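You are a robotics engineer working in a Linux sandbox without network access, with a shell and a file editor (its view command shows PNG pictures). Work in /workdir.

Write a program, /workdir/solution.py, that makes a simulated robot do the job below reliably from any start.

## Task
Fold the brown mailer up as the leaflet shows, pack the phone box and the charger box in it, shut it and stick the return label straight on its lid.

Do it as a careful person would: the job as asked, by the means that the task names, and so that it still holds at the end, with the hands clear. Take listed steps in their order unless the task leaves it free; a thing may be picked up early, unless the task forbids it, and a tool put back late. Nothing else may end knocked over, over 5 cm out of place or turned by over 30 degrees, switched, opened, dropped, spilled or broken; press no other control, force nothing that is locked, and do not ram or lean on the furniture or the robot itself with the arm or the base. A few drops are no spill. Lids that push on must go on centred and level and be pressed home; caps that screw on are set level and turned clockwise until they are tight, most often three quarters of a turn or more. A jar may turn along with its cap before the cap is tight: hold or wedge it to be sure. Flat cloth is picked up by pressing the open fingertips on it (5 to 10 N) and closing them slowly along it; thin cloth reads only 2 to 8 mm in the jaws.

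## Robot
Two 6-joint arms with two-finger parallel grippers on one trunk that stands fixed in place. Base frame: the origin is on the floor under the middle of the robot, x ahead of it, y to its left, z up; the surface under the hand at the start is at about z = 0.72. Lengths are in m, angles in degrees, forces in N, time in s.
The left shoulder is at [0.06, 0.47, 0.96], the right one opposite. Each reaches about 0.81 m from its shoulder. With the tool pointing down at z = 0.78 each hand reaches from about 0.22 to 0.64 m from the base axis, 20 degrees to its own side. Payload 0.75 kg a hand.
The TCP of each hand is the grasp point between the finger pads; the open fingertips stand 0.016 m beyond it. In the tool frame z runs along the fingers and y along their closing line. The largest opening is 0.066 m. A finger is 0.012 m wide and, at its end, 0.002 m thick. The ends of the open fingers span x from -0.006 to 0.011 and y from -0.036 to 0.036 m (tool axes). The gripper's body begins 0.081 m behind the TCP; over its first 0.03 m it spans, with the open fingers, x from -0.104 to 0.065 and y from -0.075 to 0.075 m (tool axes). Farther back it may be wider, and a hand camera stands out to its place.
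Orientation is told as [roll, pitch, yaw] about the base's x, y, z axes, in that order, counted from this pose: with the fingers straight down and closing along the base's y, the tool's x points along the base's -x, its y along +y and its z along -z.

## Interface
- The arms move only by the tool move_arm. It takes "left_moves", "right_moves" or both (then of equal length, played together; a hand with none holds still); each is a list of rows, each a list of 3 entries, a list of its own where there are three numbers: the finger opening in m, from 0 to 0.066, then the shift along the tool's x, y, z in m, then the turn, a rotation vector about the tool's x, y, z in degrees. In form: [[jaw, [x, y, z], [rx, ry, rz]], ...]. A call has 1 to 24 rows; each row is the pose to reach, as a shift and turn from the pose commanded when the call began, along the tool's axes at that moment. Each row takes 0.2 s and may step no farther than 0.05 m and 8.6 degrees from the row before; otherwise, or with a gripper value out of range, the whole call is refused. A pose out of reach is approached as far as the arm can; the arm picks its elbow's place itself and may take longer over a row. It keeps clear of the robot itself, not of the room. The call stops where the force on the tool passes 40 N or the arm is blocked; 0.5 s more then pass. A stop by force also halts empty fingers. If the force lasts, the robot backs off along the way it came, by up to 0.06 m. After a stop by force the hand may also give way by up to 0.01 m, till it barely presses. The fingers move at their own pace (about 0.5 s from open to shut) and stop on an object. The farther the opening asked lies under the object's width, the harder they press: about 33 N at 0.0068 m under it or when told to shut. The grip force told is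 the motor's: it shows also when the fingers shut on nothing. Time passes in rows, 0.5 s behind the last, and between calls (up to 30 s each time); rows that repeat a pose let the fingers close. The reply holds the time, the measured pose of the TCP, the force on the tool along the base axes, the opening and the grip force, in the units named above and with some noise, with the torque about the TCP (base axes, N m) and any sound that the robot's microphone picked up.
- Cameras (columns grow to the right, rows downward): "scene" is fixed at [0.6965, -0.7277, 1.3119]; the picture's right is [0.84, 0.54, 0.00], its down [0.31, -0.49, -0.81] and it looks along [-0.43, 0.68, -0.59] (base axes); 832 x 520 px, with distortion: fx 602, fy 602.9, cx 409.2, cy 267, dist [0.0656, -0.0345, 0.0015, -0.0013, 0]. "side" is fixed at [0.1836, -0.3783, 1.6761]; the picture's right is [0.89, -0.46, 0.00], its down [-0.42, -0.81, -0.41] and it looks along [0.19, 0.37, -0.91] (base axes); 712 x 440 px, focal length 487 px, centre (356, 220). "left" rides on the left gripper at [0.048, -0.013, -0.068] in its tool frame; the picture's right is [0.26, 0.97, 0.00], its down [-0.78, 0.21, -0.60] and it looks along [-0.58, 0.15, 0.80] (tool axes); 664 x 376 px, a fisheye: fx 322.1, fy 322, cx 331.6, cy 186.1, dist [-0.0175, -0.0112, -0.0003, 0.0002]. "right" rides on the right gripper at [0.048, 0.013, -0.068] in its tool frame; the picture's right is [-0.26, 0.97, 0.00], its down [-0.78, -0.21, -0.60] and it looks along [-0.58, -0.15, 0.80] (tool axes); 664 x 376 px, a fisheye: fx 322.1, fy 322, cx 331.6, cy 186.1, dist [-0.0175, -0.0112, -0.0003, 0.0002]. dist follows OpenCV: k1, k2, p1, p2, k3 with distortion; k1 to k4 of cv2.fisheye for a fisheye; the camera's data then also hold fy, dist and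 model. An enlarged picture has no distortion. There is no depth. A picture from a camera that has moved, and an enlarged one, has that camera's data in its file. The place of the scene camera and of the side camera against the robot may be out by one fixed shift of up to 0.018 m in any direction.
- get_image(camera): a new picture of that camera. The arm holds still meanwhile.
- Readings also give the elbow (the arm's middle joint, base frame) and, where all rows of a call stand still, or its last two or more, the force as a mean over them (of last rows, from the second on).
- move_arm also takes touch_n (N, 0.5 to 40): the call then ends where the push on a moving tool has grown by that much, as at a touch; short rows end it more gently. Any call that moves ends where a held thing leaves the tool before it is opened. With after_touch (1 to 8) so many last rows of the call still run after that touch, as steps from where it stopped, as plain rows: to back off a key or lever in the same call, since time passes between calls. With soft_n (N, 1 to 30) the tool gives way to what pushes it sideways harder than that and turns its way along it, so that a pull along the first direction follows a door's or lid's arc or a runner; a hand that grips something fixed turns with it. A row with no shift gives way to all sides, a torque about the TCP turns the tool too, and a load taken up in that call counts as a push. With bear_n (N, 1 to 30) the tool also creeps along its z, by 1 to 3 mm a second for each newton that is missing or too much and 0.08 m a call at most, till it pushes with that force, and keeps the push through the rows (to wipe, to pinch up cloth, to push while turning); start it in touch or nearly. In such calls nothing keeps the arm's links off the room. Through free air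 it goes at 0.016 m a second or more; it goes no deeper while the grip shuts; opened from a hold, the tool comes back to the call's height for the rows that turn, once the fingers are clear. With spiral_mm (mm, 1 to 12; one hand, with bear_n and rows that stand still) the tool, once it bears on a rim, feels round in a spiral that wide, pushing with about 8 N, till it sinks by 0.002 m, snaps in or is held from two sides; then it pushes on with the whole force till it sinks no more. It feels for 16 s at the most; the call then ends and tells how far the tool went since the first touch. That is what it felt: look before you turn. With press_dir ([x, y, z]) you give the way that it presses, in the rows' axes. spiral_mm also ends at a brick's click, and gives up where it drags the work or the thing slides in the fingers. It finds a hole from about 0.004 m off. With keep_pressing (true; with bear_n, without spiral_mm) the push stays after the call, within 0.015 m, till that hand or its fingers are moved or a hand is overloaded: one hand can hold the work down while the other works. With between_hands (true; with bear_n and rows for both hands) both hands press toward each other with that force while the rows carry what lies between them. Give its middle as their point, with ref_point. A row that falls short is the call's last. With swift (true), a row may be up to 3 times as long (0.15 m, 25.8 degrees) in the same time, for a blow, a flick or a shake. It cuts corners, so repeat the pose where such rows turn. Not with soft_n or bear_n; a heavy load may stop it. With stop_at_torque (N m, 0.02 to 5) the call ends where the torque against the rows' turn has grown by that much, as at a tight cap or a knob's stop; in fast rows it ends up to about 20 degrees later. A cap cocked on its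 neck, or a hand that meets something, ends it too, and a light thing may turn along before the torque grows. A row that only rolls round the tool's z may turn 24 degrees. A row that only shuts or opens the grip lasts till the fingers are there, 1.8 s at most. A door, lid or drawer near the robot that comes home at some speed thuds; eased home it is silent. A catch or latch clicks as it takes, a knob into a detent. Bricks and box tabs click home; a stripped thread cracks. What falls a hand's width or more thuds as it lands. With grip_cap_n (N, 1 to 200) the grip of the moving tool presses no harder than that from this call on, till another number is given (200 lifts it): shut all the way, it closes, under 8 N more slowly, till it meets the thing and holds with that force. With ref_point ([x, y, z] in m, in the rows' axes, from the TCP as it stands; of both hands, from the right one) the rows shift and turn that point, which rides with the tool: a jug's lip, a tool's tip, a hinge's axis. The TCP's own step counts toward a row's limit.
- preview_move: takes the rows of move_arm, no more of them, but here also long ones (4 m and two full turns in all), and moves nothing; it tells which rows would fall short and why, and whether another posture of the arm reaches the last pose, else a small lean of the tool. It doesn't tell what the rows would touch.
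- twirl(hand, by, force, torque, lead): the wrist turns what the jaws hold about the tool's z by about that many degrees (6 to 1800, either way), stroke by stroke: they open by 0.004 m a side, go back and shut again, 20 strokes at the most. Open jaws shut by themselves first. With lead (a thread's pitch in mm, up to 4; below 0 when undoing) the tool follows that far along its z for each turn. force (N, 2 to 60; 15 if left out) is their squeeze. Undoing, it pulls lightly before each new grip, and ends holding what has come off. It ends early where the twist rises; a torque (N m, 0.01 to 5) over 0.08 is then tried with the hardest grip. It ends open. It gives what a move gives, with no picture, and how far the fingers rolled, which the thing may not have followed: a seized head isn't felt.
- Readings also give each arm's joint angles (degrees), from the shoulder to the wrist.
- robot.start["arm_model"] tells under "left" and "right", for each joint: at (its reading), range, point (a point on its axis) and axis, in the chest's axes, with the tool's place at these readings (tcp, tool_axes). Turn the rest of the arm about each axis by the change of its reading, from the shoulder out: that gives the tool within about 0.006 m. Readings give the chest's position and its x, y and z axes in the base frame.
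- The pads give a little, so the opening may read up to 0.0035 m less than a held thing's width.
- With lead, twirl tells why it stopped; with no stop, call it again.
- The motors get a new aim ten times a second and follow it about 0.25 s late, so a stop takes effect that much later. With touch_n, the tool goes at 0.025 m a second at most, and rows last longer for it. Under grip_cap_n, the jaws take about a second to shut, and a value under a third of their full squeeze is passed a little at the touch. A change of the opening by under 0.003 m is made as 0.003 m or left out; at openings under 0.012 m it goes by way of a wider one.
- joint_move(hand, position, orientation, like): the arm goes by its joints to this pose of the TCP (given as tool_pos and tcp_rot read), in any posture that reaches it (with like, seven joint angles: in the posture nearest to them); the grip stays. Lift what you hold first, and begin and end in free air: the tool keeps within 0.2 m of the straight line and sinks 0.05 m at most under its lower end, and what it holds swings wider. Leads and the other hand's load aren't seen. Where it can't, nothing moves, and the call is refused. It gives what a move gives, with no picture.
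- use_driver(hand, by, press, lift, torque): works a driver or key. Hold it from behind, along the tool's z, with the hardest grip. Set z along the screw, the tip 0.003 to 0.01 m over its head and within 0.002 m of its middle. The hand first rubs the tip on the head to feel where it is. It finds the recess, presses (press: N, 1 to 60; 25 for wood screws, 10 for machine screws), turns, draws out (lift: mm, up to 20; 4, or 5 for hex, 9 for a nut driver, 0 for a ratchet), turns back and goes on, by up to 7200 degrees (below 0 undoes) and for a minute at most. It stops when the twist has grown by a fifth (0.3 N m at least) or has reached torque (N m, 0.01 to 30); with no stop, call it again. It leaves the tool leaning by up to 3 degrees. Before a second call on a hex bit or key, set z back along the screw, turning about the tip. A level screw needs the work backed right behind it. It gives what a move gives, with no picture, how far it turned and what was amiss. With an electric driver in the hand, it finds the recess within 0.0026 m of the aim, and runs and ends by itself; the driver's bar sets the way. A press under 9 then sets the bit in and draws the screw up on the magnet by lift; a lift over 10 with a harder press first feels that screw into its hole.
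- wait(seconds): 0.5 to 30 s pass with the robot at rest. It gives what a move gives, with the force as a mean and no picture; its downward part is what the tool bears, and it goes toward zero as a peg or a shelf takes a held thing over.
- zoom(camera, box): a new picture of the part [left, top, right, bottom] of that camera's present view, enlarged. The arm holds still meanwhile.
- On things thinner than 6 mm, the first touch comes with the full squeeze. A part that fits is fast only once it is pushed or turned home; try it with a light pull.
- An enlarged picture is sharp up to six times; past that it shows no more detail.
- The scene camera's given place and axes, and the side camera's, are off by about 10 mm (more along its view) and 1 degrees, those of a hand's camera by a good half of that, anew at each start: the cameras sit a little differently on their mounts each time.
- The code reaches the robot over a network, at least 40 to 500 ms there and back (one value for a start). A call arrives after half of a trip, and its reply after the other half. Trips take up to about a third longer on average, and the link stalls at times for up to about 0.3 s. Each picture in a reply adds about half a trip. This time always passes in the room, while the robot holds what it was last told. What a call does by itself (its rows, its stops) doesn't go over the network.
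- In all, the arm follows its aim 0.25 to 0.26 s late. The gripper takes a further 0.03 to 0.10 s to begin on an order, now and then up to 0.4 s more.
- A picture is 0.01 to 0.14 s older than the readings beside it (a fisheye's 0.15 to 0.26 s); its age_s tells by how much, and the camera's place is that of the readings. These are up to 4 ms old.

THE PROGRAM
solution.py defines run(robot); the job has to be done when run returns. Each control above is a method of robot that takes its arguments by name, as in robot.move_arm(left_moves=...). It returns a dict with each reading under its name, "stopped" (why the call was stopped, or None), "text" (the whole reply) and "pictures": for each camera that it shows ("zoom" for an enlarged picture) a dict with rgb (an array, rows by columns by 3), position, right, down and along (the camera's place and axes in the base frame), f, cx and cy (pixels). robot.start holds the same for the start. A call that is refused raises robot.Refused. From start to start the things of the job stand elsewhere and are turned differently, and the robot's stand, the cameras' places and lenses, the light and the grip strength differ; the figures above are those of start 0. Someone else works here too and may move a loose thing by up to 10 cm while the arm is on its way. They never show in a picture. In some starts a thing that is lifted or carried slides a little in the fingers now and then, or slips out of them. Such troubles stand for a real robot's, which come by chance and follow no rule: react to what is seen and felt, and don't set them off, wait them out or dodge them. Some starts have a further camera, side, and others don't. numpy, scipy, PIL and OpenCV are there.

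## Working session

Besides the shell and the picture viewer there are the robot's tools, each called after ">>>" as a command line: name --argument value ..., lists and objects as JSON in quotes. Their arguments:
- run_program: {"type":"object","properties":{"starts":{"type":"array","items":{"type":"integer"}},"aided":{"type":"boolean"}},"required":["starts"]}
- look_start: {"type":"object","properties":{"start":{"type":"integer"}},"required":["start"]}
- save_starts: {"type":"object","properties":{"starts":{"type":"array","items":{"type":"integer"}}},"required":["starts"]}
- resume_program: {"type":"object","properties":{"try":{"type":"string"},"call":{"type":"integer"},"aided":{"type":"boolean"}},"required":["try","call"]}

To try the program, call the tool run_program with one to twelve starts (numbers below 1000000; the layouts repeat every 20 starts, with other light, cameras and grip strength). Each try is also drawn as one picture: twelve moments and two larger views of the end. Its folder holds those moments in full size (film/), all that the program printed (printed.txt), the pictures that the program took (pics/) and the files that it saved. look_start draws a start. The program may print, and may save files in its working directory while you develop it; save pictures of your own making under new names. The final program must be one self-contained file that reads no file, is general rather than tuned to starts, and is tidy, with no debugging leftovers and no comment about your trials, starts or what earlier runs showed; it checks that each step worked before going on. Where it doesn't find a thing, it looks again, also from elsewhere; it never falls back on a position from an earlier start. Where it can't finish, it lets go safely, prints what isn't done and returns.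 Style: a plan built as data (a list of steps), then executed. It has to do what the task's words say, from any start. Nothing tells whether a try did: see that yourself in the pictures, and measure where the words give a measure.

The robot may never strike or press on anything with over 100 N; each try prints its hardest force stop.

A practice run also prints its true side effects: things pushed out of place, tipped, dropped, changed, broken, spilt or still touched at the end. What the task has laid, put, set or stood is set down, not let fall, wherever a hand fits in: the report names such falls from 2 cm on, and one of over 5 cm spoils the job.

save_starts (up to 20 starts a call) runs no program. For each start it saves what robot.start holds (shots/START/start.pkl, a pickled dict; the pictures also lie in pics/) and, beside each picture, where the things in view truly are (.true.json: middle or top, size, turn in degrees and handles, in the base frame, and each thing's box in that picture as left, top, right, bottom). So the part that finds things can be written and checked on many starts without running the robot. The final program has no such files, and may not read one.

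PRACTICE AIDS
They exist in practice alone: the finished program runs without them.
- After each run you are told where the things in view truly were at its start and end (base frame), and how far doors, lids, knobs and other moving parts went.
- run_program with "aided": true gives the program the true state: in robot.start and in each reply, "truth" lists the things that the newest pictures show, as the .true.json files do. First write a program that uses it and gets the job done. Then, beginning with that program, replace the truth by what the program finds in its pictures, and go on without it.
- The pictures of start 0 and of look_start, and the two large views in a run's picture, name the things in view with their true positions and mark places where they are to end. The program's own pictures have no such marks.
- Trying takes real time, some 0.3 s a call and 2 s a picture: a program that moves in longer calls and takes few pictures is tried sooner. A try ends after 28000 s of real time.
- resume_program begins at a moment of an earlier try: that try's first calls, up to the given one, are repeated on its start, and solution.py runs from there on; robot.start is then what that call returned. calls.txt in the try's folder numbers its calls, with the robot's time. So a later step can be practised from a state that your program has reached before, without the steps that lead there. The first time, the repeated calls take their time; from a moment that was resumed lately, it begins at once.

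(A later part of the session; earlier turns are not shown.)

```bash
cd /workdir/dev; cat calib.py exp.py
```

```text
GRID=0.004; GX=np.arange(0.0,0.8,GRID); GY=np.arange(-0.6,0.6,GRID)
def overhead(c,T=None,z=TABLE,gx=GX,gy=GY):
    P=np.stack(np.broadcast_arrays(gx[:,None],gy[None,:],z),-1); u=project(c,P,T); H,W=c['rgb'].shape[:2]
    ok=(u[...,0]>2)&(u[...,0]<W-3)&(u[...,1]>2)&(u[...,1]<H-3)
    return sample(c['rgb'],u).astype(np.float32),ok
def find_blank(views):
    "rough pose of the flat blank from (camera, pose) pairs"
    E=0
    for c,T in views:
        im,ok=overhead(c,T); v=im.mean(2); ch=(im[...,0]-im[...,2])/(im[...,0]+im[...,2]+20)
        lit=ok&(v>0.55*np.percentile(v[ok],75)); E=E+np.where(ok&(ch>0.13)&(v>40),1.,np.where(lit&(ch<0.1),-1.,0))
    E=np.float32(np.clip(E,-1,1)); E=cv2.copyMakeBorder(E,80,80,80,80,cv2.BORDER_CONSTANT,value=0); best=(-1e9,)
    for a in range(-60,61,3):
        m=np.zeros((161,161),np.uint8)
        for p in PANELS.values(): cv2.fillPoly(m,[np.int32((np.array(p[3])/1e3@rz(rad(a))[:2,:2].T/GRID+80)[:,::-1].round())],1)
        t=np.float32(2.*m-cv2.dilate(m,np.ones((13,13),np.uint8))); sc=cv2.matchTemplate(E,t,cv2.TM_CCORR)/np.abs(t).sum()
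        i,j=np.unravel_index(np.argmax(sc),sc.shape)
        if sc[i,j]>best[0]: best=(sc[i,j],GX[i],GY[j],a)
    return pose([best[1],best[2],TABLE],rz(rad(best[3]))),best[0]
PRIOR=np.r_[[0.006]*3,[0.012]*3,[0.012,0.012,0.012,0.02,0.02,0.04],[0.002]*3,[0.0015]*3,[0.002]*3]
def true_cam(h,shot,cal=None):
    return h.fix(shot['q'],cal)@cam_pose(shot['c'])@twist((h.cal if cal is None else cal)[:6])
def calibrate(b,shots,B):
    "shots: dict(hand,q,c,rel = camera pose in the blank's frame)"
    def unpack(x): return pose(B[:3,3]+x[:3],rz(x[3])@B[:3,:3]),{'left':x[4:25],'right':x[25:46]}
    for s in shots: s['C']=cam_pose(s['c']); s['dep']=np.array([0,0,0.1])
    def res(x):
        Bx,cal=unpack(x); out=[]
        for s in shots:
            p=cal[s['hand']]; e=inv(Bx@s['rel'])@b.h[s['hand']].fix(s['q'],p)@s['C']@twist(p[:6])
            out.append(np.r_[app(e,s['dep'])-s['dep'],logr(e[:3,:3])*0.15]/0.0004)
        return np.r_[np.ravel(out),x[2]/0.003,x[4:25]/PRIOR,x[25:]/PRIOR]
    x=least_squares(res,np.r_[np.zeros(4),b.h['left'].cal,b.h['right'].cal],loss='soft_l1',f_scale=2.5,x_scale=np.r_[[0.003]*4,PRIOR,PRIOR],max_nfev=15).x
    B,cal=unpack(x)
    for n in cal: b.h[n].cal=cal[n]
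    return B,np.abs(res(np.r_[np.zeros(4),x[4:]])[:6*len(shots)]).reshape(-1,6).max(1)*0.4
SURVEY=[((0.29,0.05,0.90),0,0,0),((0.33,0.10,0.85),-20,-12,-40),((0.40,0.13,0.84),-70,15,-70),((0.33,0.17,0.84),-90,0,0),((0.33,0.08,0.81),-90,25,25),((0.32,0.06,0.83),-50,30,150),((0.30,0.06,0.82),-30,25,20)]
def survey(b):
    B,sc=find_blank([(c,None) for c in b.r.start['pictures'].values()]); shots=[]
    park={n:pose([0.33,0.32*g+B[1,3]*0.5,1.0],R0) for n,g in SIDE.items()}
    b.move(**park,step=0.045)
    for n,g in SIDE.items():
        h=b.h[n]
        for p,az,tilt,roll in SURVEY:
            T=at_tip([p[0],p[1]*g+B[1,3]*(0.5 if B[1,3]*g<0 else 1),p[2]],aim(az*g,tilt,roll*g))
            if ik(g,T,h.q)[1]>0: print('skip'); continue
            b.move(**{n:T},hold=2,step=0.045,turn=8); s=dict(hand=n,q=h.q,c=b.pic(n,tag='cal'))
            C,k,r=fit_flat(s['c'],B,true_cam(h,s))
            if k>80 and r<0.5: s['rel']=inv(B)@C; shots.append(s)
            else: print('bad shot',n,k,r)
        b.move(**{n:park[n]},step=0.045,turn=8)
    B,r=calibrate(b,shots,B); print('blank',B[:3,3],deg(logr(B[:3,:3])[2]).round(2),'resid',r.round(1))
    for h in b.h.values(): h.goal=h.fix(h.qc)@fk(h.g,h.qc)
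    return B
def restore(robot,path):
    b=Bot(robot); d=pickle.load(open(path,'rb'))
    for n,h in b.h.items(): h.cal=d['cal'][n]; h.goal=h.T
    return b,d['B']
def ang(b,*names): return {n:b.truth[n]['now'] for n in(names or b.now) if 'now' in b.truth.get(n,{}) and(names or abs(b.truth[n]['now'])>1)}
def zoomat(b,p,r,tag='',cam='scene'):
    sc=b.cams[cam]; u=project(sc,p); k=r*sc['f']/norm(p-sc['position']); H,W=sc['rgb'].shape[:2]
    return b.pic(cam,[max(0,u[0]-k*1.6),max(0,u[1]-k),min(W,u[0]+k*1.6),min(H,u[1]+k)],tag)
def tipmm(b,n,B,off=TIP): return (app(inv(B),app(b.h[n].T,off))*1e3).round(1)
def guard(f):
    def run(robot):
        st={}
        try: f(robot,st)
        except Exception as e:
            import traceback; print(repr(e),[(f.name,f.lineno) for f in traceback.extract_tb(e.__traceback__)])
        if 'b' in st: st['b'].save()
    return run
import json
def true_B(b):
    T=b.now; c0=CENT
    A={SHORT[k]:v['now'] for k,v in b.truth.items() if k in SHORT and 'now' in v}; F=frames(np.eye(4),A)
    ks=[k for k in T if k in SHORT and abs(T[k]['centre'][2]-0.7215)<0.002]
    P=np.array([[0,0]]+[app(F[SHORT[k]],np.r_[c0[SHORT[k]],0]/1e3)[:2] for k in ks]); Q=np.array([b.truth['brown mailer']['centre'][:2]]+[T[k]['centre'][:2] for k in ks])
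    f=lambda x:np.r_[(P@rz(x[2])[:2,:2].T+x[:2]-Q).ravel(),0.05*(x[2]-rad(b.truth['brown mailer']['yaw']+90))]
    x=least_squares(f,[0,0,0]).x; return pose([x[0],x[1],TABLE],rz(x[2]))
SHORT={'front wall':'front','back wall':'back','lid':'lid','tuck flap':'tuck'}
CENT={'front':(-85.6,0),'back':(85.9,0),'lid':(170.2,0),'tuck':(251.5,0)}
for w,s,g in(('left','L',1),('right','R',-1)):
    for a,k,c in(('front ear','front_ear',(-84.5,119.5)),('back ear','back_ear',(84.5,119.5)),('lid wing','wing',(171.5,109)),('outer wall','outer',(0,127.7)),('wall top','top',(0,160.7)),('inner wall','inner',(0,192.7))):
        SHORT[w+' '+a]=k+s; CENT[k+s]=(c[0],c[1]*g)
def look(b,cam,tag='',quiet=False):
    b.pic(cam,tag=tag); A={SHORT[k]:v['now'] for k,v in b.now.items() if k in SHORT and abs(v.get('now',0))>1.5 and abs(v['now']-b.told.get(k,1e9))>1.5}; b.told.update({k:v['now'] for k,v in b.now.items() if SHORT.get(k) in A})
    D=inv(b.B)@b.dB@true_B(b)
    if not quiet: print(tag,' '.join(f'{k}={v:.0f}' for k,v in A.items()),'| moved',(D[:2,3]*1e3).round(1),deg(logr(D[:3,:3])[2]).round(1))
def follow(b): b.B=b.dB@true_B(b)
def begin(robot,st,run):
    import glob; path=glob.glob(f'/workdir/runs/{run:03d}_*/cal.pkl')[0]
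    b,B=restore(robot,path); b.B=B; st['b']=b; b.told={}; b.dB=pickle.load(open(path,'rb'))['dB']
    return b,Side(b,'left'),Side(b,'right')
def checkpoint(b):
    pickle.dump(dict(B=b.B,dB=b.dB,cal={n:h.cal for n,h in b.h.items()}),open('cal.pkl','wb')); b.r.wait(seconds=0.5)
def follow_now(b): b.pic('scene'); follow(b)
```

```bash
cd /workdir/dev; cat paths.py steps.py e8.py
```

```text
MIRROR=np.diag([1.,-1,1])
def lean(u=0,v=0,spin=0):
    "hand leaning toward +v by v, then toward +u by u; spin 0 closes along v, 180 too but with the camera toward +u"
    return ry(rad(u))@rx(-rad(v))@rz(rad(spin))@R0
def tool(a,c):
    "hand whose wrist lies along a and whose fingers close along c"
    z=-unit(a); y=unit(c-z*(z@c)); return np.c_[np.cross(y,z),y,z]
class W:
    "a waypoint in the mailer's frame, in mm, for the left hand: the tip of finger f (0: between them) at p"
    def __init__(s,p,R,jaw=0,f=0,cmd=None,push=None,**ang): s.p=np.array(p,float); s.R=R; s.jaw=jaw; s.f=f; s.cmd=jaw if cmd is None else cmd; s.push=push; s.ang=ang
    def but(s,d=(0,0,0),back=0,**kw):
        w=W(s.p+d-back*s.R[:,2],s.R,s.jaw,s.f,s.cmd); w.__dict__.update(kw); return w
    def off(s,g=1): return TIP+[0,g*s.f*(s.jaw/2+1)/1e3,0]
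    def pose(s,g=1): M=MIRROR if g<0 else np.eye(3); return at_tip(M@s.p/1e3,M@s.R@M,s.off(g))
def panel_frame(name,ang): F=frames(np.eye(4),ang)[name]; return F[:3,:3],lambda p:app(F,np.array(p)/1e3)*1e3
def ear_grip(wall,th,e,beta,jaw=3,cmd=0):
    "the hand on an ear that is bent by e on a wall at th, turned by beta toward the wall's top"
    ang={wall:th,wall+'_earL':e}; R,loc=panel_frame(wall+'_earL',ang); g=1 if wall=='back' else -1; a=np.array([g*np.sin(rad(beta)),np.cos(rad(beta)),0])
    return W(loc(np.array([g*86,120,-2.4])-6*a),R@tool(a,-UP),jaw,1,cmd,**ang)
WALL_TURN={'front':((0,42,-10),(20,42,2),(45,36,26),(70,20,42),(90,0,47),(105,-7,47),(120,-13,47),(135,-18,47),(152,-26,47),(166,-34,47)),
           'back':((0,42,30),(20,38,30),(45,26,30),(70,12,30),(90,0,30),(105,-5,30),(120,-12,30),(135,-19,30),(152,-28,30),(164,-36,30))}
def wall_strokes(wall):
    turn=[ear_grip(wall,*k) for k in WALL_TURN[wall]]; R=ear_grip(wall,0,35,WALL_TURN[wall][0][2]).R; a=unit(-R[:,2]*[1,1,0]); p=turn[0].p*[1,1,0]+a*5
    return [W(p+a*38+[0,0,4.5],R,66,1),W(p+a*30+[0,0,2.5],R,66,1),W(p+[0,0,4],R,66,1)],turn
def pinch_stroke(u,edge,top,spin=0,span=61):
    f=1 if spin else -1
    return [W((u,edge-span-1,2.8),lean(0,-a,spin),span-5*(a/50)**2,f) for a in(-2.4,0,3,7,12,18,24,30,36) if a<=top]
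EAR_KEYS={'back':((95,134,30,4,-.1,0),(60,131,26,8,-.2,0),(41,127,29,22,-.24,25),(28,116,33,38,-.24,53),(22,100,37,47,-.24,80),(23,86,33,47,-.24,105),(30,74,26,35,-.24,127),(40,66,22,24,-.24,150),(47,65,21,16,-.24,165),
                  (43,65,21,16,-.24,165),(37,66,22,21,-.24,150),(27,74,24,29,-.24,127),(21,84,26,32,-.24,108),(21,94,28,46,-.24,90)),
          'front':((100,133,26,4,.2,0),(62,131,22,8,.1,0),(41,127,26,22,0,25),(28,116,31,38,0,53),(22,100,36,48,0,80),(23,86,33,48,0,105),(30,74,26,33,0,127),(41,67,22,18,0,150),(48,65,22,11,0,165),
                   (41,65,22,11,0,165),(34,67,22,18,0,150),(26,74,24,26,0,127),(21,84,26,31,0,108),(21,94,28,46,0,90))}
def ear_stroke(wall):
    "one finger sweeps the ear round and squeezes it to the wall, the other backs the wall"
    g=1 if wall=='back' else -1
    way=[W((g*u,v,z),tool((a,0.8,0.55) if g>0 else(a,0.7,0.7),np.array([1.,0,0])),jaw,-g,**{wall+'_earL':e}) for u,v,z,jaw,a,e in EAR_KEYS[wall]]
    return way[:9],way[9:]
def side_strokes():
    R=lean(8,45,180); u=-26
    lift=[W((u,232,4.5),R,50,-1),W((u,226,2.5),R,50,-1),W((u,206,4),R,50,-1)]
    lift+=[W((u,98+r*np.cos(rad(a)),r*np.sin(rad(a))),R,50,-1,outerL=o,topL=t,innerL=t) for a,r,o,t in((15,105,10,10),(35,103,28,12),(55,102,48,14),(75,100,66,16),(95,97,86,18),(112,92,90,30),(122,88,90,37))]
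    roll=[W((u,v,z),lean(7,t,180),jaw,1,push=(0,0,-f),outerL=o,topL=k,innerL=i) for v,z,t,jaw,f,o,k,i in((172,74,42,54,0,46,23,14),(146,70,42,54,0,48,23,14),(114,80,42,54,0,68,26,16),(84,79,38,54,2,88,35,22),(75,65,30,50,5,90,58,32),(70,56,22,44,7,90,70,40),(68,45,15,38,7,90,78,52),(69,34,10,32,7,90,83,62),(74,24,5,26,2,90,86,72),(81,26,0,18,-3,90,86,84),(89,28,0,9,-5,90,90,90))]
    return lift,roll
HOLD_FLAT=W((35,25,2.8),lean(0,25)@rz(-np.pi/2),50)
HOLD=W((-12,25,3.2),lean(-4,22,200))
SEAT=W((-24,89.5,62),lean(-6,3,270))
def wing_grip(phi,w,jaw=3,cmd=0,beta=8,back=88):
    "the hand on the wing from above, the lid shut by phi and the wing bent by w"
    ang=dict(back=back,lid=phi,wingL=w); R,loc=panel_frame('wingL',ang)
    return W(loc((115.3+80,87.2+28,0)),R@tool((np.cos(rad(beta)),np.sin(rad(beta)),0),-UP),jaw,0,cmd,**ang)
PARK=W((-30,270,190),R0,60)
def on_lid(phi,R,r=88,v=45,back=91): ang=dict(back=back,lid=phi); return W(panel_frame('lid',ang)[1]((115.3+r,v,-2.5)),R,**ang)
def on_tuck(phi,t,R,s=42,v=25,back=91): ang=dict(back=back,lid=phi,tuck=t); return W(panel_frame('tuck',ang)[1]((225.1+s,v,-2.5)),R,**ang)
HOLD_WALL=W((-15,95.5,61.5),lean(0,36))
def tuck_grip(phi,t,jaw=3,cmd=0):
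    ang=dict(back=91,lid=phi,tuck=t); R,loc=panel_frame('tuck',ang); return W(loc((225.1+28,72,0)),R@tool((0,1,0),UP),jaw,0,cmd,**ang)
def corner(phi,t,jaw,push,s,v=-42):
    "one fingertip on the tuck flap, the other on the lid"
    p=on_tuck(phi,t,R0,s,v).p; a=on_lid(phi,R0,0,v).p; d=unit(on_lid(phi,R0,50,v).p-a); k=(p-a)@d; q=a+d*(k-np.sqrt(jaw**2-norm(p-a)**2+k*k))
    return W(p,lean(-deg(np.arctan2(q[2]-p[2],q[0]-p[0])),24,270),jaw,-1,push=(push,0,0),lid=phi,tuck=t)
def tuck_stroke(): return [corner(*k) for k in((46,58,66,0,40),(50,76,66,.5,42),(52,92,62,1,42),(53,108,56,1.5,40),(53,122,50,2,38),(59,119,48,1.5,33),(65,114,48,1,28),(70,108,50,1,24))]
def level(az,tilt,flip=1):
    "hand pointing toward az, sloping down by tilt, one finger above the other"
    a=rz(rad(az))@[-np.cos(rad(tilt)),0,np.sin(rad(tilt))]; return tool(a,flip*UP)
class Side:
    "one hand, driven by waypoints that are mirrored for the right hand"
    def __init__(s,b,name): s.b=b; s.n=name; s.h=b.h[name]; s.g=SIDE[name]; s.M=MIRROR if s.g<0 else np.eye(3); s.tag='L' if s.g>0 else 'R'
    def pose(s,w): return s.b.B@w.pose(s.g)
    def go(s,*way,**kw):
        s.h.at=way[-1].off(s.g); s.b.way=(s,way)
        r=s.b.move(**{s.n:[(s.pose(w),w.cmd/1e3,None if w.push is None else s.b.B[:3,:3]@s.M@np.asarray(w.push,float)) for w in way]},**kw)
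        for w in way: s.b.ang.update({k.replace('L',s.tag):a for k,a in w.ang.items()})
        s.b.way=None; s.at=way[-1]
        if r and r['stopped'] and 'held thing' not in str(r['stopped']): raise RuntimeError('stopped')
        return r
    def tip(s,f=0): return (s.M@app(inv(s.b.B),app(s.h.T,TIP+[0,s.g*f*(s.h.width/2+0.001),0]))*1e3).round(1)
    def perch(s,R,jaw=60): return W((-25,185,135),R,jaw)
    def reach(s,w,*via,flip=False,settle=True):
        "from the perch beside the mailer to w, by way of via"
        b=s.b; T=s.pose(s.perch(w.R))
        if flip!=(s.h.qc[4]<0): b.move(**{s.n:(None,w.cmd/1e3)},hold=1); b.swing(s.n,T,flip)
        else: b.jmove(**{s.n:(T,w.cmd/1e3)})
        s.go(*via,w,step=0.025,hold=1)
        if settle: b.settle(s.n)
    def leave(s,*via):
        s.go(*via,s.perch(via[-1].R,via[-1].cmd),step=0.03); s.h.trim=np.zeros(6)
    def press(s,w,force,**kw):
        s.reach(w.but((0,0,7)),w.but((0,10,95)),**kw); s.go(w,w.but(push=(0,0,-force)),step=0.004,hold=1)
    def park(s): s.b.jmove(**{s.n:s.pose(PARK)}) if s.h.qc[4]>0 else s.b.swing(s.n,s.pose(PARK),False)
    def lift(s):
        w=s.at; s.go(w.but(push=(0,0,0)),w.but((0,0,12)),step=0.01); s.leave(w.but((0,10,95)))
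def pinch(s,way):
    "the inner finger bears on the card while the outer one picks the flap's edge up"
    s.press(way[0].but(jaw=66,cmd=66),9)
    s.go(way[0].but(cmd=way[0].jaw-5),hold=3,grip_cap_n=7); print('pinch',s.h.width,s.h.grip,s.tip(way[0].f),s.tip(-way[0].f))
    d=s.h.width*1e3-way[0].jaw
    s.go(*[w.but(jaw=w.jaw+d,cmd=w.jaw+d-5) for w in way[1:]],turn=8,hold=1); print('  up',s.h.width,s.h.grip)
    w=s.at; s.go(w.but((0,0,2),push=(0,0,0)),hold=1)
    s.go(w.but((0,0,10),jaw=66,cmd=66),step=0.005,grip_cap_n=200); s.leave(w.but((0,15,90),jaw=66,cmd=66))
def raise_wall(s,o,wall):
    b=s.b; under,turn=wall_strokes(wall)
    pinch(s,pinch_stroke(85 if wall=='back' else -85,146.5,30)); b.ang[wall+'_ear'+s.tag]=14; look(b,s.n,'pinched'); follow(b)
    o.press(HOLD_FLAT,12)
    s.reach(under[0],under[0].but((0,0,60)),flip=wall=='back'); s.go(*under[1:],step=0.008)
    s.go(turn[0].but(cmd=3),step=0.005); s.go(turn[0],hold=3,grip_cap_n=200)
    if wall=='back': o.lift()
    s.go(*turn[1:5],step=0.008,turn=5)
    for k,t in b.trials:
        s.go(*turn[5:k],step=0.008,turn=5,hold=2); b.take(b.r.wait(seconds=t)); look(b,s.n,f'top {s.tip(1)} {s.h.width}')
        s.go(*turn[k-2:3:-1],step=0.008,turn=6); w=s.at.but(jaw=30,cmd=30,f=0); s.go(w,hold=2); b.told={}; look(b,s.n,'free')
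        if(k,t)!=b.trials[-1]: s.go(turn[4],hold=3)
    s.leave(w.but(back=50)); b.ang[wall]=86
    if wall=='front': o.lift()
    look(b,s.n,wall); follow(b)
def fold_ears(s,o):
    b=s.b; o.press(HOLD,22)
    for wall in('back','front'):
        way,out=ear_stroke(wall); s.reach(way[0],way[0].but(back=50),flip=True); s.go(*way[1:],step=0.01,hold=2); look(b,s.n,f'{wall} ear {s.tip(s.at.f)}')
        s.go(*out,step=0.012); s.leave(s.at.but(back=70)); b.ang[wall+'_ear'+s.tag]=90; look(b,s.n,'rest')
    o.lift(); follow(b)
def fold_side(s,o):
    b=s.b; lift,roll=side_strokes()
    o.press(HOLD,20)
    s.reach(lift[0],lift[0].but((0,0,60)),flip=True); s.go(*lift[1:3],step=0.008); s.go(*lift[3:],step=0.015,hold=1); look(b,s.n,f'lifted {s.tip(-1)}')
    s.go(*lift[-2:5:-1],step=0.02); s.go(s.at.but(back=50),roll[0].but(back=10,ang=dict(outerL=46,topL=14,innerL=14)),roll[0],hold=1); look(b,s.n,'rest')
    s.go(*roll[1:3],step=0.01); s.go(*roll[3:-3],step=0.006)
    for w in roll[-3:]: s.go(w,step=0.004,hold=2); look(b,s.n,f'{w.p[1:]} {s.tip(1)[1:]} {s.h.width}')
    s.go(s.at.but(cmd=0,push=(0,0,0)),hold=4); look(b,s.n,f'hard {s.tip(1)} {s.h.width} {s.h.grip}')
    w=s.at.but(f=0,d=(0,6,0),jaw=36,cmd=36); s.go(w,hold=2); s.leave(w.but((0,0,60)),w.but((0,30,90),R=lift[0].R)); look(b,s.n,'done')
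    o.lift(); follow(b)
def seat(s):
    s.press(SEAT,25); look(s.b,s.n,f'seat {s.tip()}'); s.lift(); look(s.b,s.n,'seated')
def flat(T,z): return pose([T[0,3],T[1,3],z],rz(np.arctan2(T[1,0]-T[0,1],T[0,0]+T[1,1])))
def drag(L,R,goal,w=W((-22,65,3),lean(0,12,205))):
    b=L.b; L.press(w,7); R.press(w,7); B0=cmd=b.B; tips=lambda:np.array([app(s.h.T,TIP)[:2] for s in(L,R)]); P=tips()
    for k in range(4):
        cmd=flat(blend(np.eye(4),goal@inv(b.B),0.9 if k else 1)@cmd,B0[2,3])
        b.move(**{s.n:cmd@w.pose(s.g) for s in(L,R)},step=0.008,turn=3,hold=1)
        Q=tips(); a,c=P[0]-P[1],Q[0]-Q[1]; Rz=rz(np.arctan2(c[1],c[0])-np.arctan2(a[1],a[0])); b.B=pose(np.r_[Q.mean(0),0]-Rz@np.r_[P.mean(0),0],Rz)@B0; e=inv(goal)@b.B
        print('drag',(e[:2,3]*1e3).round(1),deg(logr(e[:3,:3])[2]).round(1))
        if norm(e[:2,3])<0.003 and abs(logr(e[:3,:3])[2])<0.03: break
    for s in(L,R): s.h.trim=np.zeros(6)
    b.move(**{s.n:s.pose(w) for s in(L,R)}); L.lift(); R.lift()
def both(L,R,*way,**kw):
    b=L.b
    for s in(L,R): s.h.at=way[-1].off(s.g); s.at=way[-1]
    b.way=(L,way); r=b.move(**{s.n:[(s.pose(w),w.cmd/1e3,None if w.push is None else b.B[:3,:3]@s.M@np.asarray(w.push,float)) for w in way] for s in(L,R)},**kw); b.way=None
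    for w in way: b.ang.update({k.replace('L',t):a for k,a in w.ang.items() for t in'LR'})
    return r
def pick(s,p,yaw,across):
    b=s.b; h=s.h; v=np.r_[p[:2]-[0.06,0.47*s.g],0]; az=np.arctan2(v[1],v[0]); yaw=az+(yaw-az+np.pi/2)%np.pi-np.pi/2
    for tilt in range(0,24,2):
        R=rot(np.cross(unit(v),UP)*rad(tilt))@rz(yaw)@R0; T=at_tip([p[0],p[1],TABLE+0.004+0.033*abs(R[2,1])],R); up=pose(0.11*UP-0.02*unit(v))@T
        if all(h.to_read(X,best_q(h,X))[2]==0 and best_q(h,X)[2]>0.45 for X in(T,up)): break
    if h.qc[4]<0: b.swing(s.n,s.pose(s.perch(R0)),False)
    b.jmove(**{s.n:(up,0.066)}); b.move(**{s.n:pose(0.03*UP)@T},step=0.02,hold=1); b.settle(s.n); b.move(**{s.n:T},step=0.008,hold=1); b.settle(s.n)
    b.move(**{s.n:(None,0)},hold=4); print('grip',tilt,h.width,h.grip); b.move(**{s.n:up},step=0.015,hold=1); print('held',h.width,h.grip); h.trim=np.zeros(6)
def put(s,w,jaw):
    b=s.b; b.jmove(**{s.n:s.pose(w.but(p=np.array([-30,215,110.])))}); s.go(w.but(p=np.array([-20,0,110.])),w.but(back=65),step=0.015,hold=1); b.settle(s.n); s.go(w.but(back=6),step=0.008,hold=1); b.settle(s.n); s.go(w,step=0.003,hold=1); look(b,s.n,f'down {s.tip()}')
    o=w.but(jaw=jaw,cmd=jaw); s.go(o,hold=3); s.go(o.but(back=60),step=0.01); s.go(o.but(p=np.array([-20,0,110.])),o.but(p=np.array([-30,215,110.])),step=0.03); s.h.trim=np.zeros(6); look(b,s.n,'put')
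def wings(L,R,phi=45):
    b=L.b; w=wing_grip(0,0,50,50)
    b.jmove(**{s.n:(s.pose(w.but((0,25,0),back=90)),0.05) for s in(L,R)}); both(L,R,w.but(back=30),w,step=0.015,hold=1); b.settle('left','right')
    both(L,R,wing_grip(0,0),hold=5); print(L.h.width,R.h.width); look(b,'scene','gripped')
    both(L,R,*[wing_grip(0,a) for a in range(16,97,16)],step=0.008,turn=6,hold=1); look(b,'scene','folded')
    both(L,R,*[wing_grip(a,96) for a in np.linspace(0,phi,6)[1:]],step=0.008,turn=4,hold=2); look(b,'scene','leant')
    w=wing_grip(phi,93,16,16); Rl=lean(8,28,270)
    def off(s): s.go(w,hold=2); s.go(w.but(back=25),step=0.01); s.go(w.but((0,25,50),back=25),step=0.02); s.h.trim=np.zeros(6)
    off(L); L.go(on_lid(phi,Rl).but((5,70,60),ang={}),on_lid(phi,Rl).but((15,0,15),ang={}),step=0.02,hold=1); L.go(on_lid(phi,Rl),step=0.006,hold=1); off(R)
    L.go(on_lid(55,Rl),step=0.006,hold=1); look(b,'scene','lid held')
def shut(L,R):
    b=L.b; Rl=lean(0,15); way=tuck_stroke()
    L.reach(way[0].but((0,0,15)),way[0].but((0,60,50)))
    for w in way:
        L.go(w,step=0.005,turn=4,hold=1)
        if w is way[4]: print((L.tip(-1)-w.p).round()); b.settle('left')
        look(b,'left',f'{w.ang["lid"]} {w.ang["tuck"]} {(L.tip(-1)-w.p).round()}')
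    L.h.trim=np.zeros(6); L.go(L.at.but((-8,0,3),jaw=66,cmd=66,push=(0,0,0)),step=0.005,hold=1); L.go(L.at.but((0,0,55)),step=0.02); look(b,'scene','off')
    if b.truth['tuck flap']['now']<80: return
    Rl=lean(0,14,270)
    L.go(on_lid(66,Rl,v=0).but((0,0,15),ang={}),step=0.02); L.go(on_lid(70,Rl,v=0),on_lid(80,Rl,v=0),on_lid(89,Rl,v=0),step=0.005,hold=1); look(b,'scene','down')
    L.go(L.at.but(push=(0,0,-15)),hold=3); look(b,'scene',f'pressed {L.tip()}'); L.lift(); R.lift(); look(b,'scene','left')
def crease(L,R,phi=65):
    b=L.b; R.press(HOLD_WALL,22); w=tuck_grip(phi,0,44,44)
    L.reach(w,w.but((0,0,25),back=70),w.but(back=30),flip=True); L.go(tuck_grip(phi,0),hold=5); look(b,'left',f'grip {L.h.width}')
    L.go(*[tuck_grip(p,t) for p,t in((54,22),(44,45),(37,68),(34,90),(34,110))],step=0.006,turn=5,hold=1); look(b,'left',f'{L.h.width} {(L.tip()-L.at.p).round()}')
    b.take(b.r.wait(seconds=8)); L.go(tuck_grip(40,80),tuck_grip(44,62),step=0.006,turn=5); w=tuck_grip(44,62,14,14); L.go(w,hold=3); L.go(w.but(back=25),step=0.008); L.leave(w.but((0,0,25),back=70)); look(b,'scene','creased')
def lab(b,tag,cam='right'):
    b.pic(cam,tag=tag); t=b.now.get('return label'); print(tag,b.h['right'].width,b.h['right'].grip,t and(t['centre'],t['yaw'],t['tilt'],t['foot_top_z']),(app(b.h['right'].T,TIP)).round(4))
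@guard
def run(robot,st):
    b,L,R=begin(robot,st,32); follow_now(b); b.pic('side'); t=b.truth['return label']; c=np.array(t['centre'])-b.dB[:3,3]*-1; h=R.h; print(b.dB[:3,3])
    end=c+[-0.04,0,0]; Rr=level(0,20); g=end+[0.010,0,0]
    b.jmove(right=(at_tip(end+[-0.06,-0.03,0.12],aim(30,30,0)),0.03))
    b.swing('right',at_tip(end+[-0.05,0,0.04],Rr),True)
    b.move(right=[at_tip(g+[-0.03,0,0.003],Rr),at_tip(g,Rr)],step=0.008,hold=2); b.settle('right'); lab(b,'at')
    b.move(right=(None,0),hold=5); lab(b,'grip')
    b.move(right=at_tip(g+[0,0,0.03],Rr),step=0.005,hold=1); lab(b,'up'); lab(b,'up','scene')
    Rr=level(0,40); p=app(b.B,[0.03,-0.02,0.0028])
    b.move(right=[at_tip(p+[0,0,0.11],Rr),at_tip(p+[0,0,0.06],Rr)],step=0.02,hold=1); lab(b,'over')
    for z in(0.04,0.02,0.008,0.003): b.move(right=at_tip(p+[0,0,z],Rr),step=0.004,hold=1); lab(b,f'z {z}')
    lab(b,'z','scene')
    b.move(right=(at_tip(p+[0,0,0.003]-Rr[:,1]*0.004*-np.sign(Rr[2,1]),Rr),0.008),hold=4); lab(b,'open')
    b.move(right=pose([-0.03,0,0])@h.goal,step=0.004,hold=1); lab(b,'back')
    b.move(right=pose([0,0,0.05])@h.goal,step=0.01,hold=1); lab(b,'away'); lab(b,'end','scene')
```

View /workdir/pics/t.png

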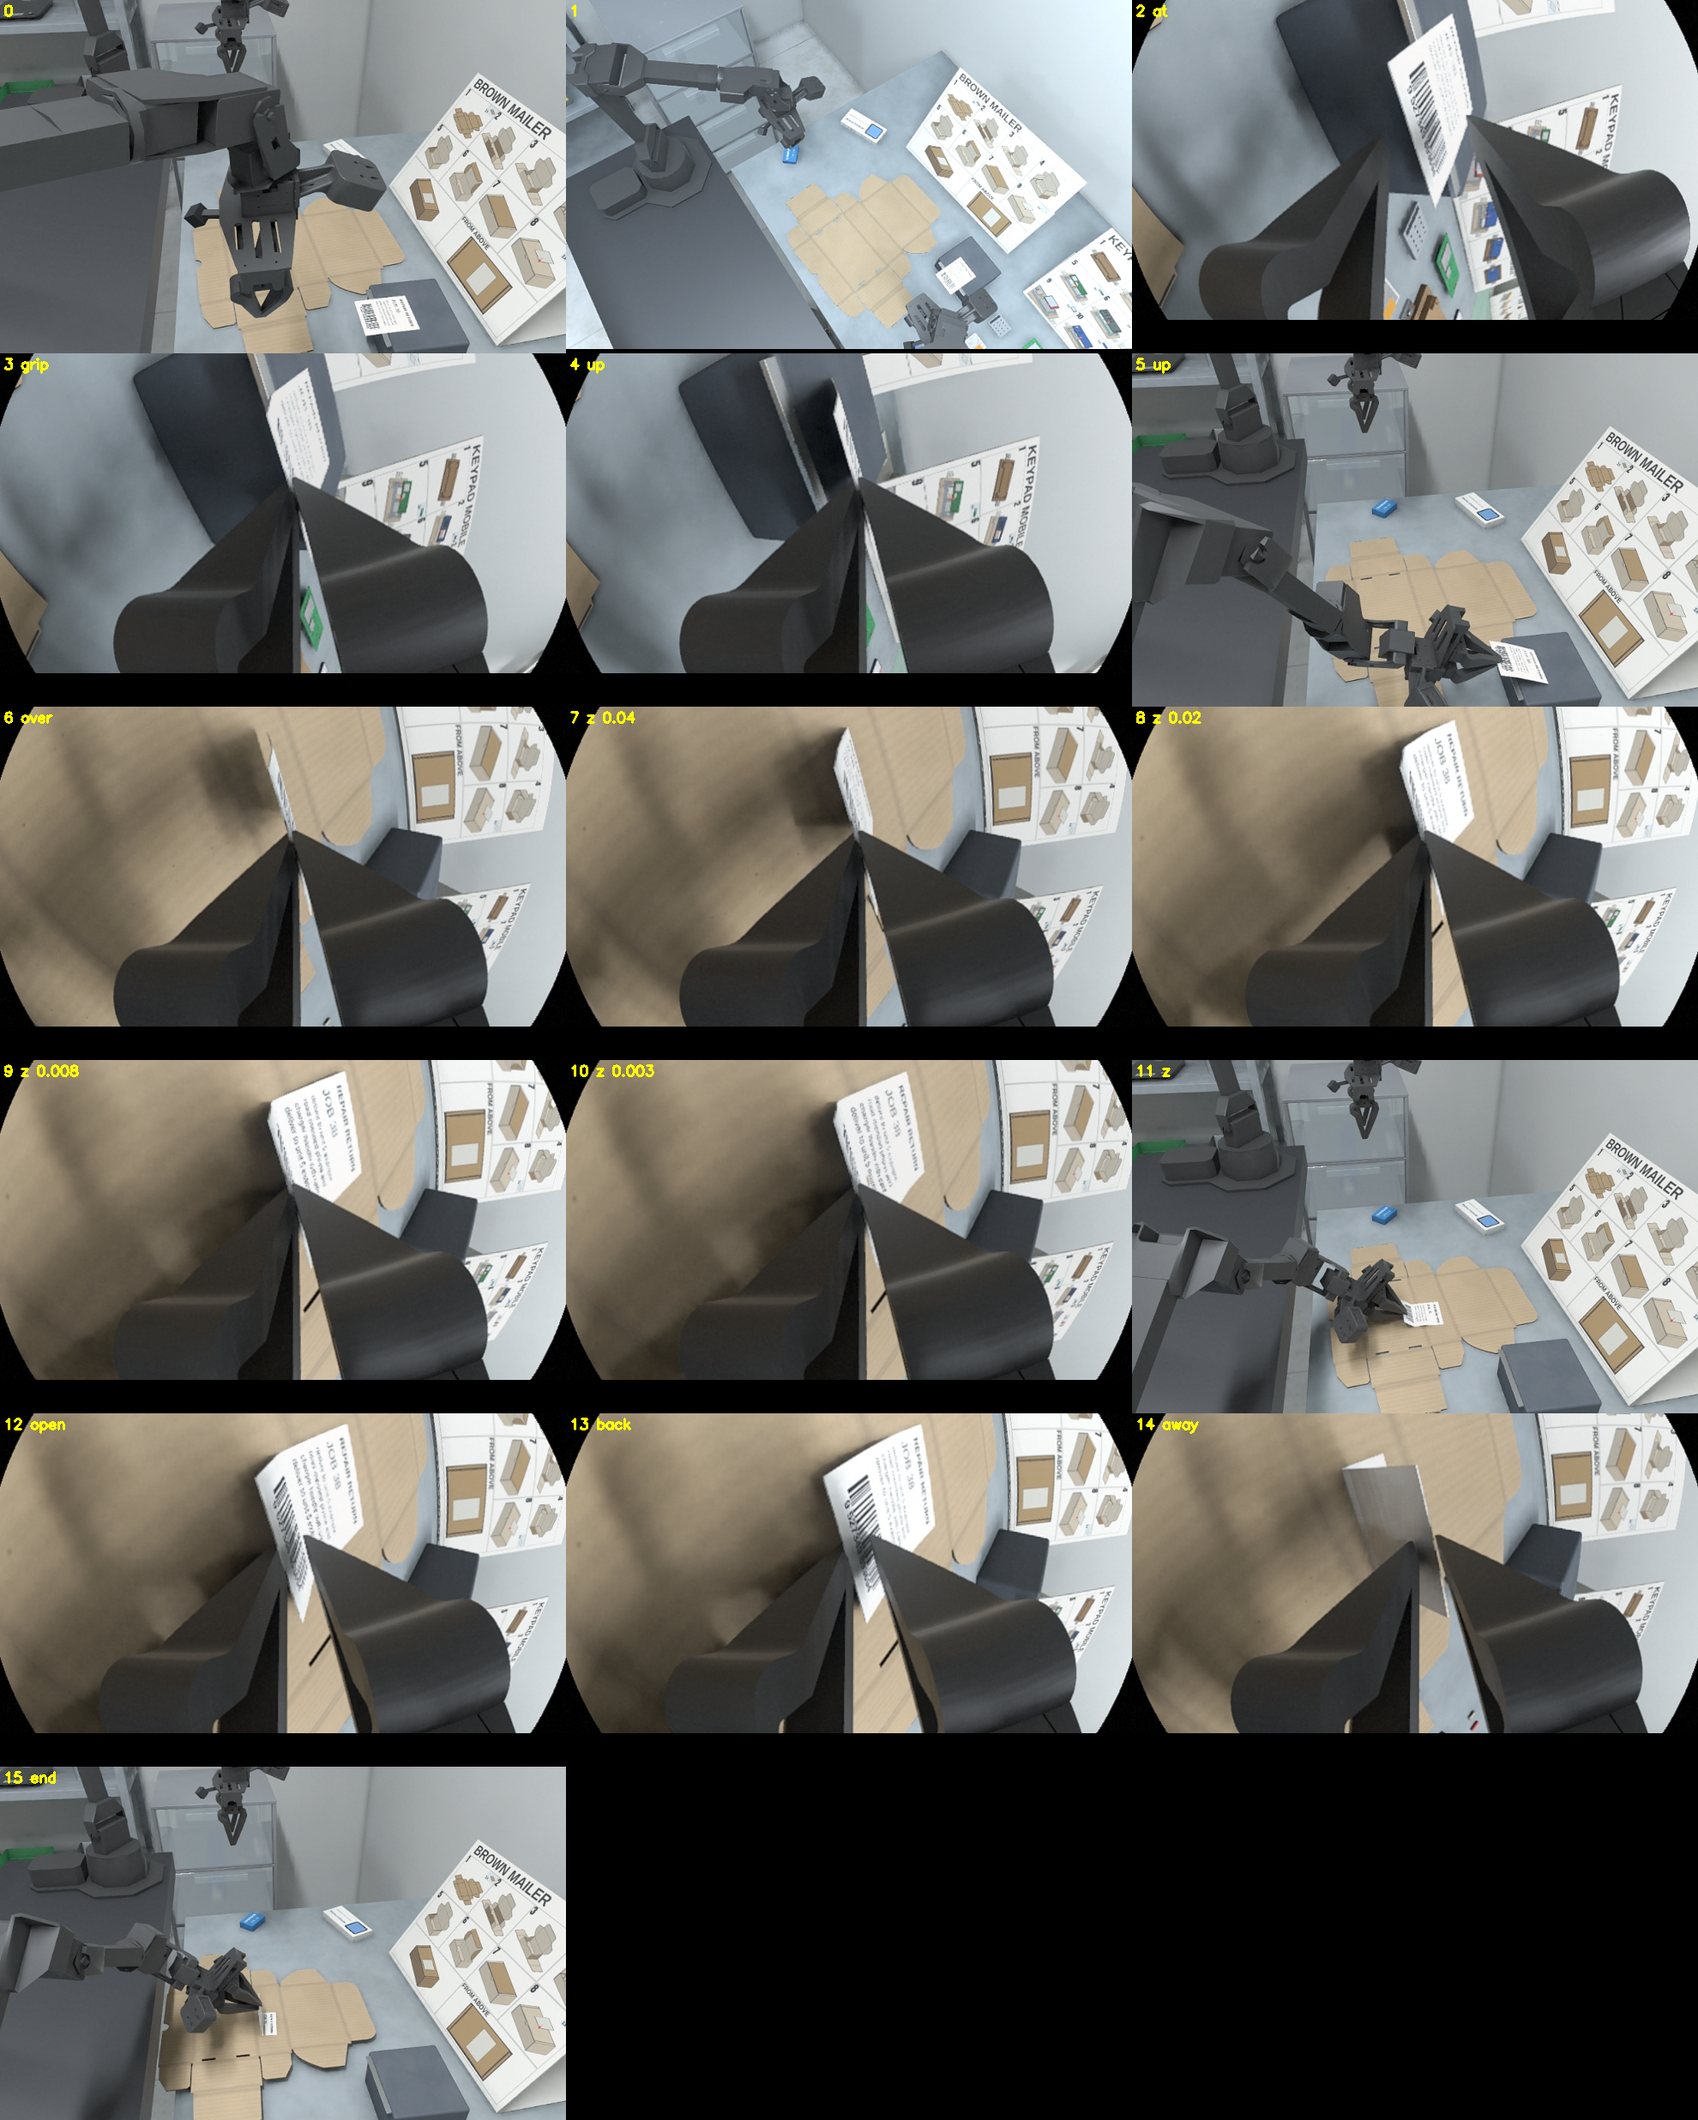

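```bash
cd /workdir; cat runs/055*/printed.txt; ls runs/055*/; cat dev/dry.py dev/lay.py dev/util.py dev/mk.sh
```

```text
[ 0.0006 -0.0002  0.0011]
at 0.0302 0.0 ([0.522, -0.174, 0.795], -90.0, 0, [0.795, 0.796]) [ 0.4922 -0.1734  0.7954]
grip 0.0 31.1 ([0.523, -0.174, 0.8], -90.0, 0, [0.795, 0.804]) [ 0.4938 -0.1734  0.8008]
up 0.0 31.6 ([0.52, -0.176, 0.812], -90.0, 25, [0.796, 0.829]) [ 0.4933 -0.1752  0.8253]
up 0.0 31.6 ([0.52, -0.176, 0.812], -90.0, 25, [0.796, 0.829]) [ 0.4933 -0.1752  0.8253]
over 0.0 31.8 ([0.402, 0.033, 0.763], -91.0, 45, [0.735, 0.791]) [0.3793 0.032  0.7828]
z 0.04 0.0 30.7 ([0.404, 0.033, 0.748], -90.0, 37, [0.723, 0.772]) [0.379  0.032  0.7646]
z 0.02 0.0 31.6 ([0.409, 0.033, 0.737], -90.0, 18, [0.723, 0.752]) [0.3793 0.0321 0.7441]
z 0.008 0.0 31.1 ([0.41, 0.034, 0.732], -90.0, 3, [0.723, 0.741]) [0.3798 0.0328 0.7334]
z 0.003 0.0 30.7 ([0.411, 0.035, 0.732], -90.0, 1, [0.723, 0.741]) [0.3809 0.035  0.7332]
z 0.0 30.7 ([0.411, 0.035, 0.732], -90.0, 1, [0.723, 0.741]) [0.3809 0.035  0.7332]
open 0.0082 0.0 ([0.411, 0.034, 0.729], -90.0, 1, [0.723, 0.735]) [0.3806 0.0338 0.7304]
back 0.0082 0.0 ([0.385, 0.03, 0.728], -91.0, 8, [0.723, 0.732]) [0.3547 0.029  0.7276]
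away 0.0084 0.2 ([0.367, 0.029, 0.757], -96.0, 89, [0.73, 0.785]) [0.3539 0.0299 0.7771]
end 0.0084 0.2 ([0.368, 0.029, 0.757], -96.0, 84, [0.73, 0.785]) [0.3539 0.0299 0.7771]
calls.txt
film
film.png
log.pkl
mlog.pkl
pics
printed.txt
solution.py
"dry run of the steps with a perfect robot; reports what the hands would touch"
import sys
for f in('base','model','paths','steps'): exec(open(f+'.py').read())
src=open('chk.py').read(); exec(src[src.index('def slab'):src.index('def tool_T')])
def look(*a,**k): pass
def follow(b): pass
def stack():
    f=sys._getframe(1)
    while f: yield f.f_code.co_name,f.f_lineno; f=f.f_back
class Dry:
    def __init__(s,X=0.338,Y=0.05,yaw=0):
        s.B=pose([X,Y,TABLE],rz(rad(yaw))); s.ang={}; s.h={n:Hand(n) for n in SIDE}; s.way=None; s.seen={}; s.t=0
        for n,h in s.h.items(): h.goal=pose([0.33,0.32*h.g+0.02,1.0],R0); h.qc=h.q=best_q0(h,h.goal); h.jaw=h.width=0.066; h.grip=0; h.bad=False; h.read=h.goal
    jmove=Bot.jmove
    class r: wait=lambda seconds:0
    def settle(s,*a,**k): pass
    def take(s,*a): pass
    def swing(s,n,T,flip): h=s.h[n]; h.qc=h.q=best_q(h,T,flip); h.goal=h.read=T; s.note('swing q',1e9)
    def note(s,k,d):
        if d>=6: return
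        st=[f'{f}:{l}' for f,l in stack() if f not in('note','move','check','go','<module>','jmove')]
        k=('/'.join(st[::-1]),k); s.seen[k]=min(d,s.seen.get(k,1e9))
    def move(s,left=None,right=None,step=0.03,turn=7,hold=0,**kw):
        if isinstance(left,list) and isinstance(right,list) and len(left)>1:
            way=s.way; a0=dict(s.ang)
            for i in range(max(len(left),len(right))):
                if way: s.way=(way[0],way[1][i:i+1])
                s.move(left[min(i,len(left)-1)],right[min(i,len(right)-1)],step,turn); s.t-=0.8
                if way: s.ang.update({k.replace('L',t):a for k,a in way[1][i].ang.items() for t in'LR'})
            return
        for n,w in(('left',left),('right',right)):
            if w is None: continue
            h=s.h[n]; ang=dict(s.ang)
            for i,x in enumerate(w if isinstance(w,list) else[w]):
                x=(x if isinstance(x,tuple) else(x,))+(None,); T=h.goal if x[0] is None else x[0]; j=h.jaw if x[1] is None else x[1]; a1=dict(ang)
                if s.way: a1.update({k.replace('L','LR'[h.g<0]):a for k,a in s.way[1][i].ang.items()}); j=s.way[1][i].jaw/1e3
                s.t+=0.2*np.ceil(max(norm(T[:3,3]-h.goal[:3,3])/step,deg(norm(logr(T[:3,:3].T@h.goal[:3,:3])))/turn,1))
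                k=int(max(norm(T[:3,3]-h.goal[:3,3])/0.015,deg(norm(logr(T[:3,:3].T@h.goal[:3,:3])))/8))+1
                for t in np.arange(1,k+1)/k: s.check(h,blend(h.goal,T,t),h.jaw+t*(j-h.jaw),{m:ang.get(m,0)+t*(a1[m]-ang.get(m,0)) for m in a1})
                h.goal=h.read=T; h.jaw=h.width=j; ang=a1
        s.t+=0.8+0.2*hold
    def check(s,h,T,jaw,ang):
        free=any(f in('reach','leave','jmove') for f,l in stack())
        q,bad=ik(h.g,T,h.qc)
        if(bad>0 or abs(q[4])<0.15)and not h.bad: s.note(f'{h.name[0]} RANGE {deg(q).round(-1).astype(int)}',0)
        h.bad=bad>0 or abs(q[4])<0.15
        h.qc=h.q=q; F=frames(s.B,ang); o=s.h['left' if h.g<0 else 'right']; allp=[]
        for n,P in parts(jaw*1e3).items():
            P=P[::2]; Wd=app(T,P/1e3); allp.append(Wd[::4]); fin=n[0]=='f'
            if not fin: s.note(f'{h.name[0]} {n}/table',(Wd[:,2].min()-TABLE)*1e3-12)
            s.note(f'{h.name[0]} {n}/PLATFORM',np.hypot(np.maximum(Wd[:,0]-0.178,0),np.maximum(Wd[:,2]-0.855,0)).min()*1e3)
            if fin and not free: continue
            for k in PANELS:
                L=app(inv(F[k]),Wd)*1e3; L=L[abs(L[:,2])<8]
                if len(L) and not(fin and abs(F[k][2,2])>0.99): s.note(f'{h.name[0]} {n}/{k}',poly_dist(L,PANELS[k][3]).min()+3*fin)
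        from scipy.spatial import cKDTree
        d=cKDTree(np.vstack([app(o.goal,P[::6]/1e3) for P in parts(o.jaw*1e3).values()])).query(np.vstack(allp))[0].min()*1e3
        s.note(f'{h.name[0]} HANDS(-15)',d-15)
    def report(s):
        by={}
        for (w,k),d in s.seen.items(): by.setdefault(w,[]).append(f'{k} {d:.0f}')
        for w,v in by.items(): print(w,'|',', '.join(v))
        s.seen={}; print('-- t',round(s.t))
def best_q0(h,T): h.qc=h.q=np.array([0.9,0.5,1.5,0,1.,0]); return best_q(h,T)
_p=print
def print(*a):
    if not str(a[0]).strip().startswith(('pinch ','pinch','up','grip','held','0.0')) or len(a)>1 and str(a[1])=='|': _p(*a)
TRAY=dict(front=89,back=88,**{k+t:90 for k in('front_ear','back_ear','outer','top','inner') for t in'LR'})
b=Dry(); b.trials=[(10,1)]; L,R=Side(b,'left'),Side(b,'right')
exec(sys.argv[1]); b.report()

exec(open('base.py').read()); exec(open('model.py').read()); exec(open('calib.py').read())
import json,glob
def layout(s):
    d={}
    for f in glob.glob(f'/workdir/shots/{s}/pics/*.true.json'):
        for t in json.load(open(f))['things']: d[t['name']]=t
    x,y,a=json.load(open('/workdir/poses.json'))[str(s)]
    d['B']=pose([x,y,TABLE],rz(a))
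    l=d['return label']
    if 'label feeder' not in d:
        a=rad(l['yaw']+90); d['label feeder']=dict(centre=np.array(l['centre'])+[0.043*np.cos(a),0.043*np.sin(a),-0.038],size=[0.12,0.118,0.075],yaw=l['yaw'])
    return d
def rect(t): return app(pose(t['centre'],rz(rad(t['yaw']))),np.array([[1,1,0],[1,-1,0],[-1,-1,0],[-1,1,0]])*np.array(t['size'])/2)
if __name__=='__main__':
    out=[]
    for s in range(20):
        d=layout(s); st=pickle.load(open(f'/workdir/shots/{s}/start.pkl','rb')); c=st['pictures'].get('side',st['pictures']['scene'])
        g=0.0025; gx=np.arange(0.8,0.05,-g); gy=np.arange(0.5,-0.5,-g)
        im,ok=overhead(c,gx=gx,gy=gy); im=np.ascontiguousarray(np.uint8(im*ok[...,None])[...,::-1])
        px=lambda P:np.int32(np.c_[(0.5-P[:,1])/g,(0.8-P[:,0])/g])
        for p in PANELS.values(): cv2.polylines(im,[px(app(d['B'],np.c_[np.array(p[3])/1e3,np.zeros(len(p[3]))]))],True,(0,120,255),1)
        for n,col in(('phone box',(255,0,0)),('charger box',(255,0,0)),('return label',(0,255,0)),('label feeder',(0,0,255))): cv2.polylines(im,[px(rect(d[n]))],True,col,1)
        cv2.polylines(im,[px(np.array([[0.165,-.5],[0.165,.5]]))],False,(0,255,255),1)
        cv2.putText(im,str(s),(4,20),0,0.7,(0,255,255),2); out.append(im)
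    cv2.imwrite('/workdir/pics/t.png',np.vstack([np.hstack(out[i:i+5]) for i in range(0,20,5)]))
import glob,pickle,cv2,numpy as np,sys
def rundir(k=None):
    ds=sorted(glob.glob('/workdir/runs/*'))
    return ds[-1] if k is None else [d for d in ds if int(d.split('/')[-1].split('_')[0])==k][0]
def load(k=None): return pickle.load(open(glob.glob(rundir(k)+'/**/log.pkl',recursive=True)[0],'rb'))
def sheet(ims,cols,w,name='t',gamma=0.75,labels=None):
    h=int(w*min(0.63,max(i.shape[0]/i.shape[1] for i in ims))); out=np.zeros((h*((len(ims)+cols-1)//cols),w*cols,3),np.uint8)
    for i,im in enumerate(ims):
        im=cv2.resize(im,(w,int(w*im.shape[0]/im.shape[1])),interpolation=cv2.INTER_AREA); im=np.ascontiguousarray((255*(im/255.)**gamma).astype(np.uint8)[...,::-1])
        cv2.putText(im,str(labels[i] if labels else i),(4,18),0,0.55,(0,255,255),2)
        im=im[max(0,(len(im)-h)//2):][:h]; out[i//cols*h:i//cols*h+im.shape[0],i%cols*w:i%cols*w+w]=im
    cv2.imwrite(f'/workdir/pics/{name}.png',out)
if __name__=='__main__':
    L=load(int(sys.argv[1]) if int(sys.argv[1])>0 else None); sel=eval(sys.argv[4]) if len(sys.argv)>4 else range(len(L))
    sel=[i for i in sel if i<len(L)]
    sheet([L[i]['c']['rgb'] for i in sel],int(sys.argv[2]),int(sys.argv[3]),labels=[f"{i} {L[i]['tag']}" for i in sel]); print(len(L))
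#!/bin/bash
cd /workdir/dev; cat "$@" > ../solution.py; python3 -m py_compile ../solution.py
```

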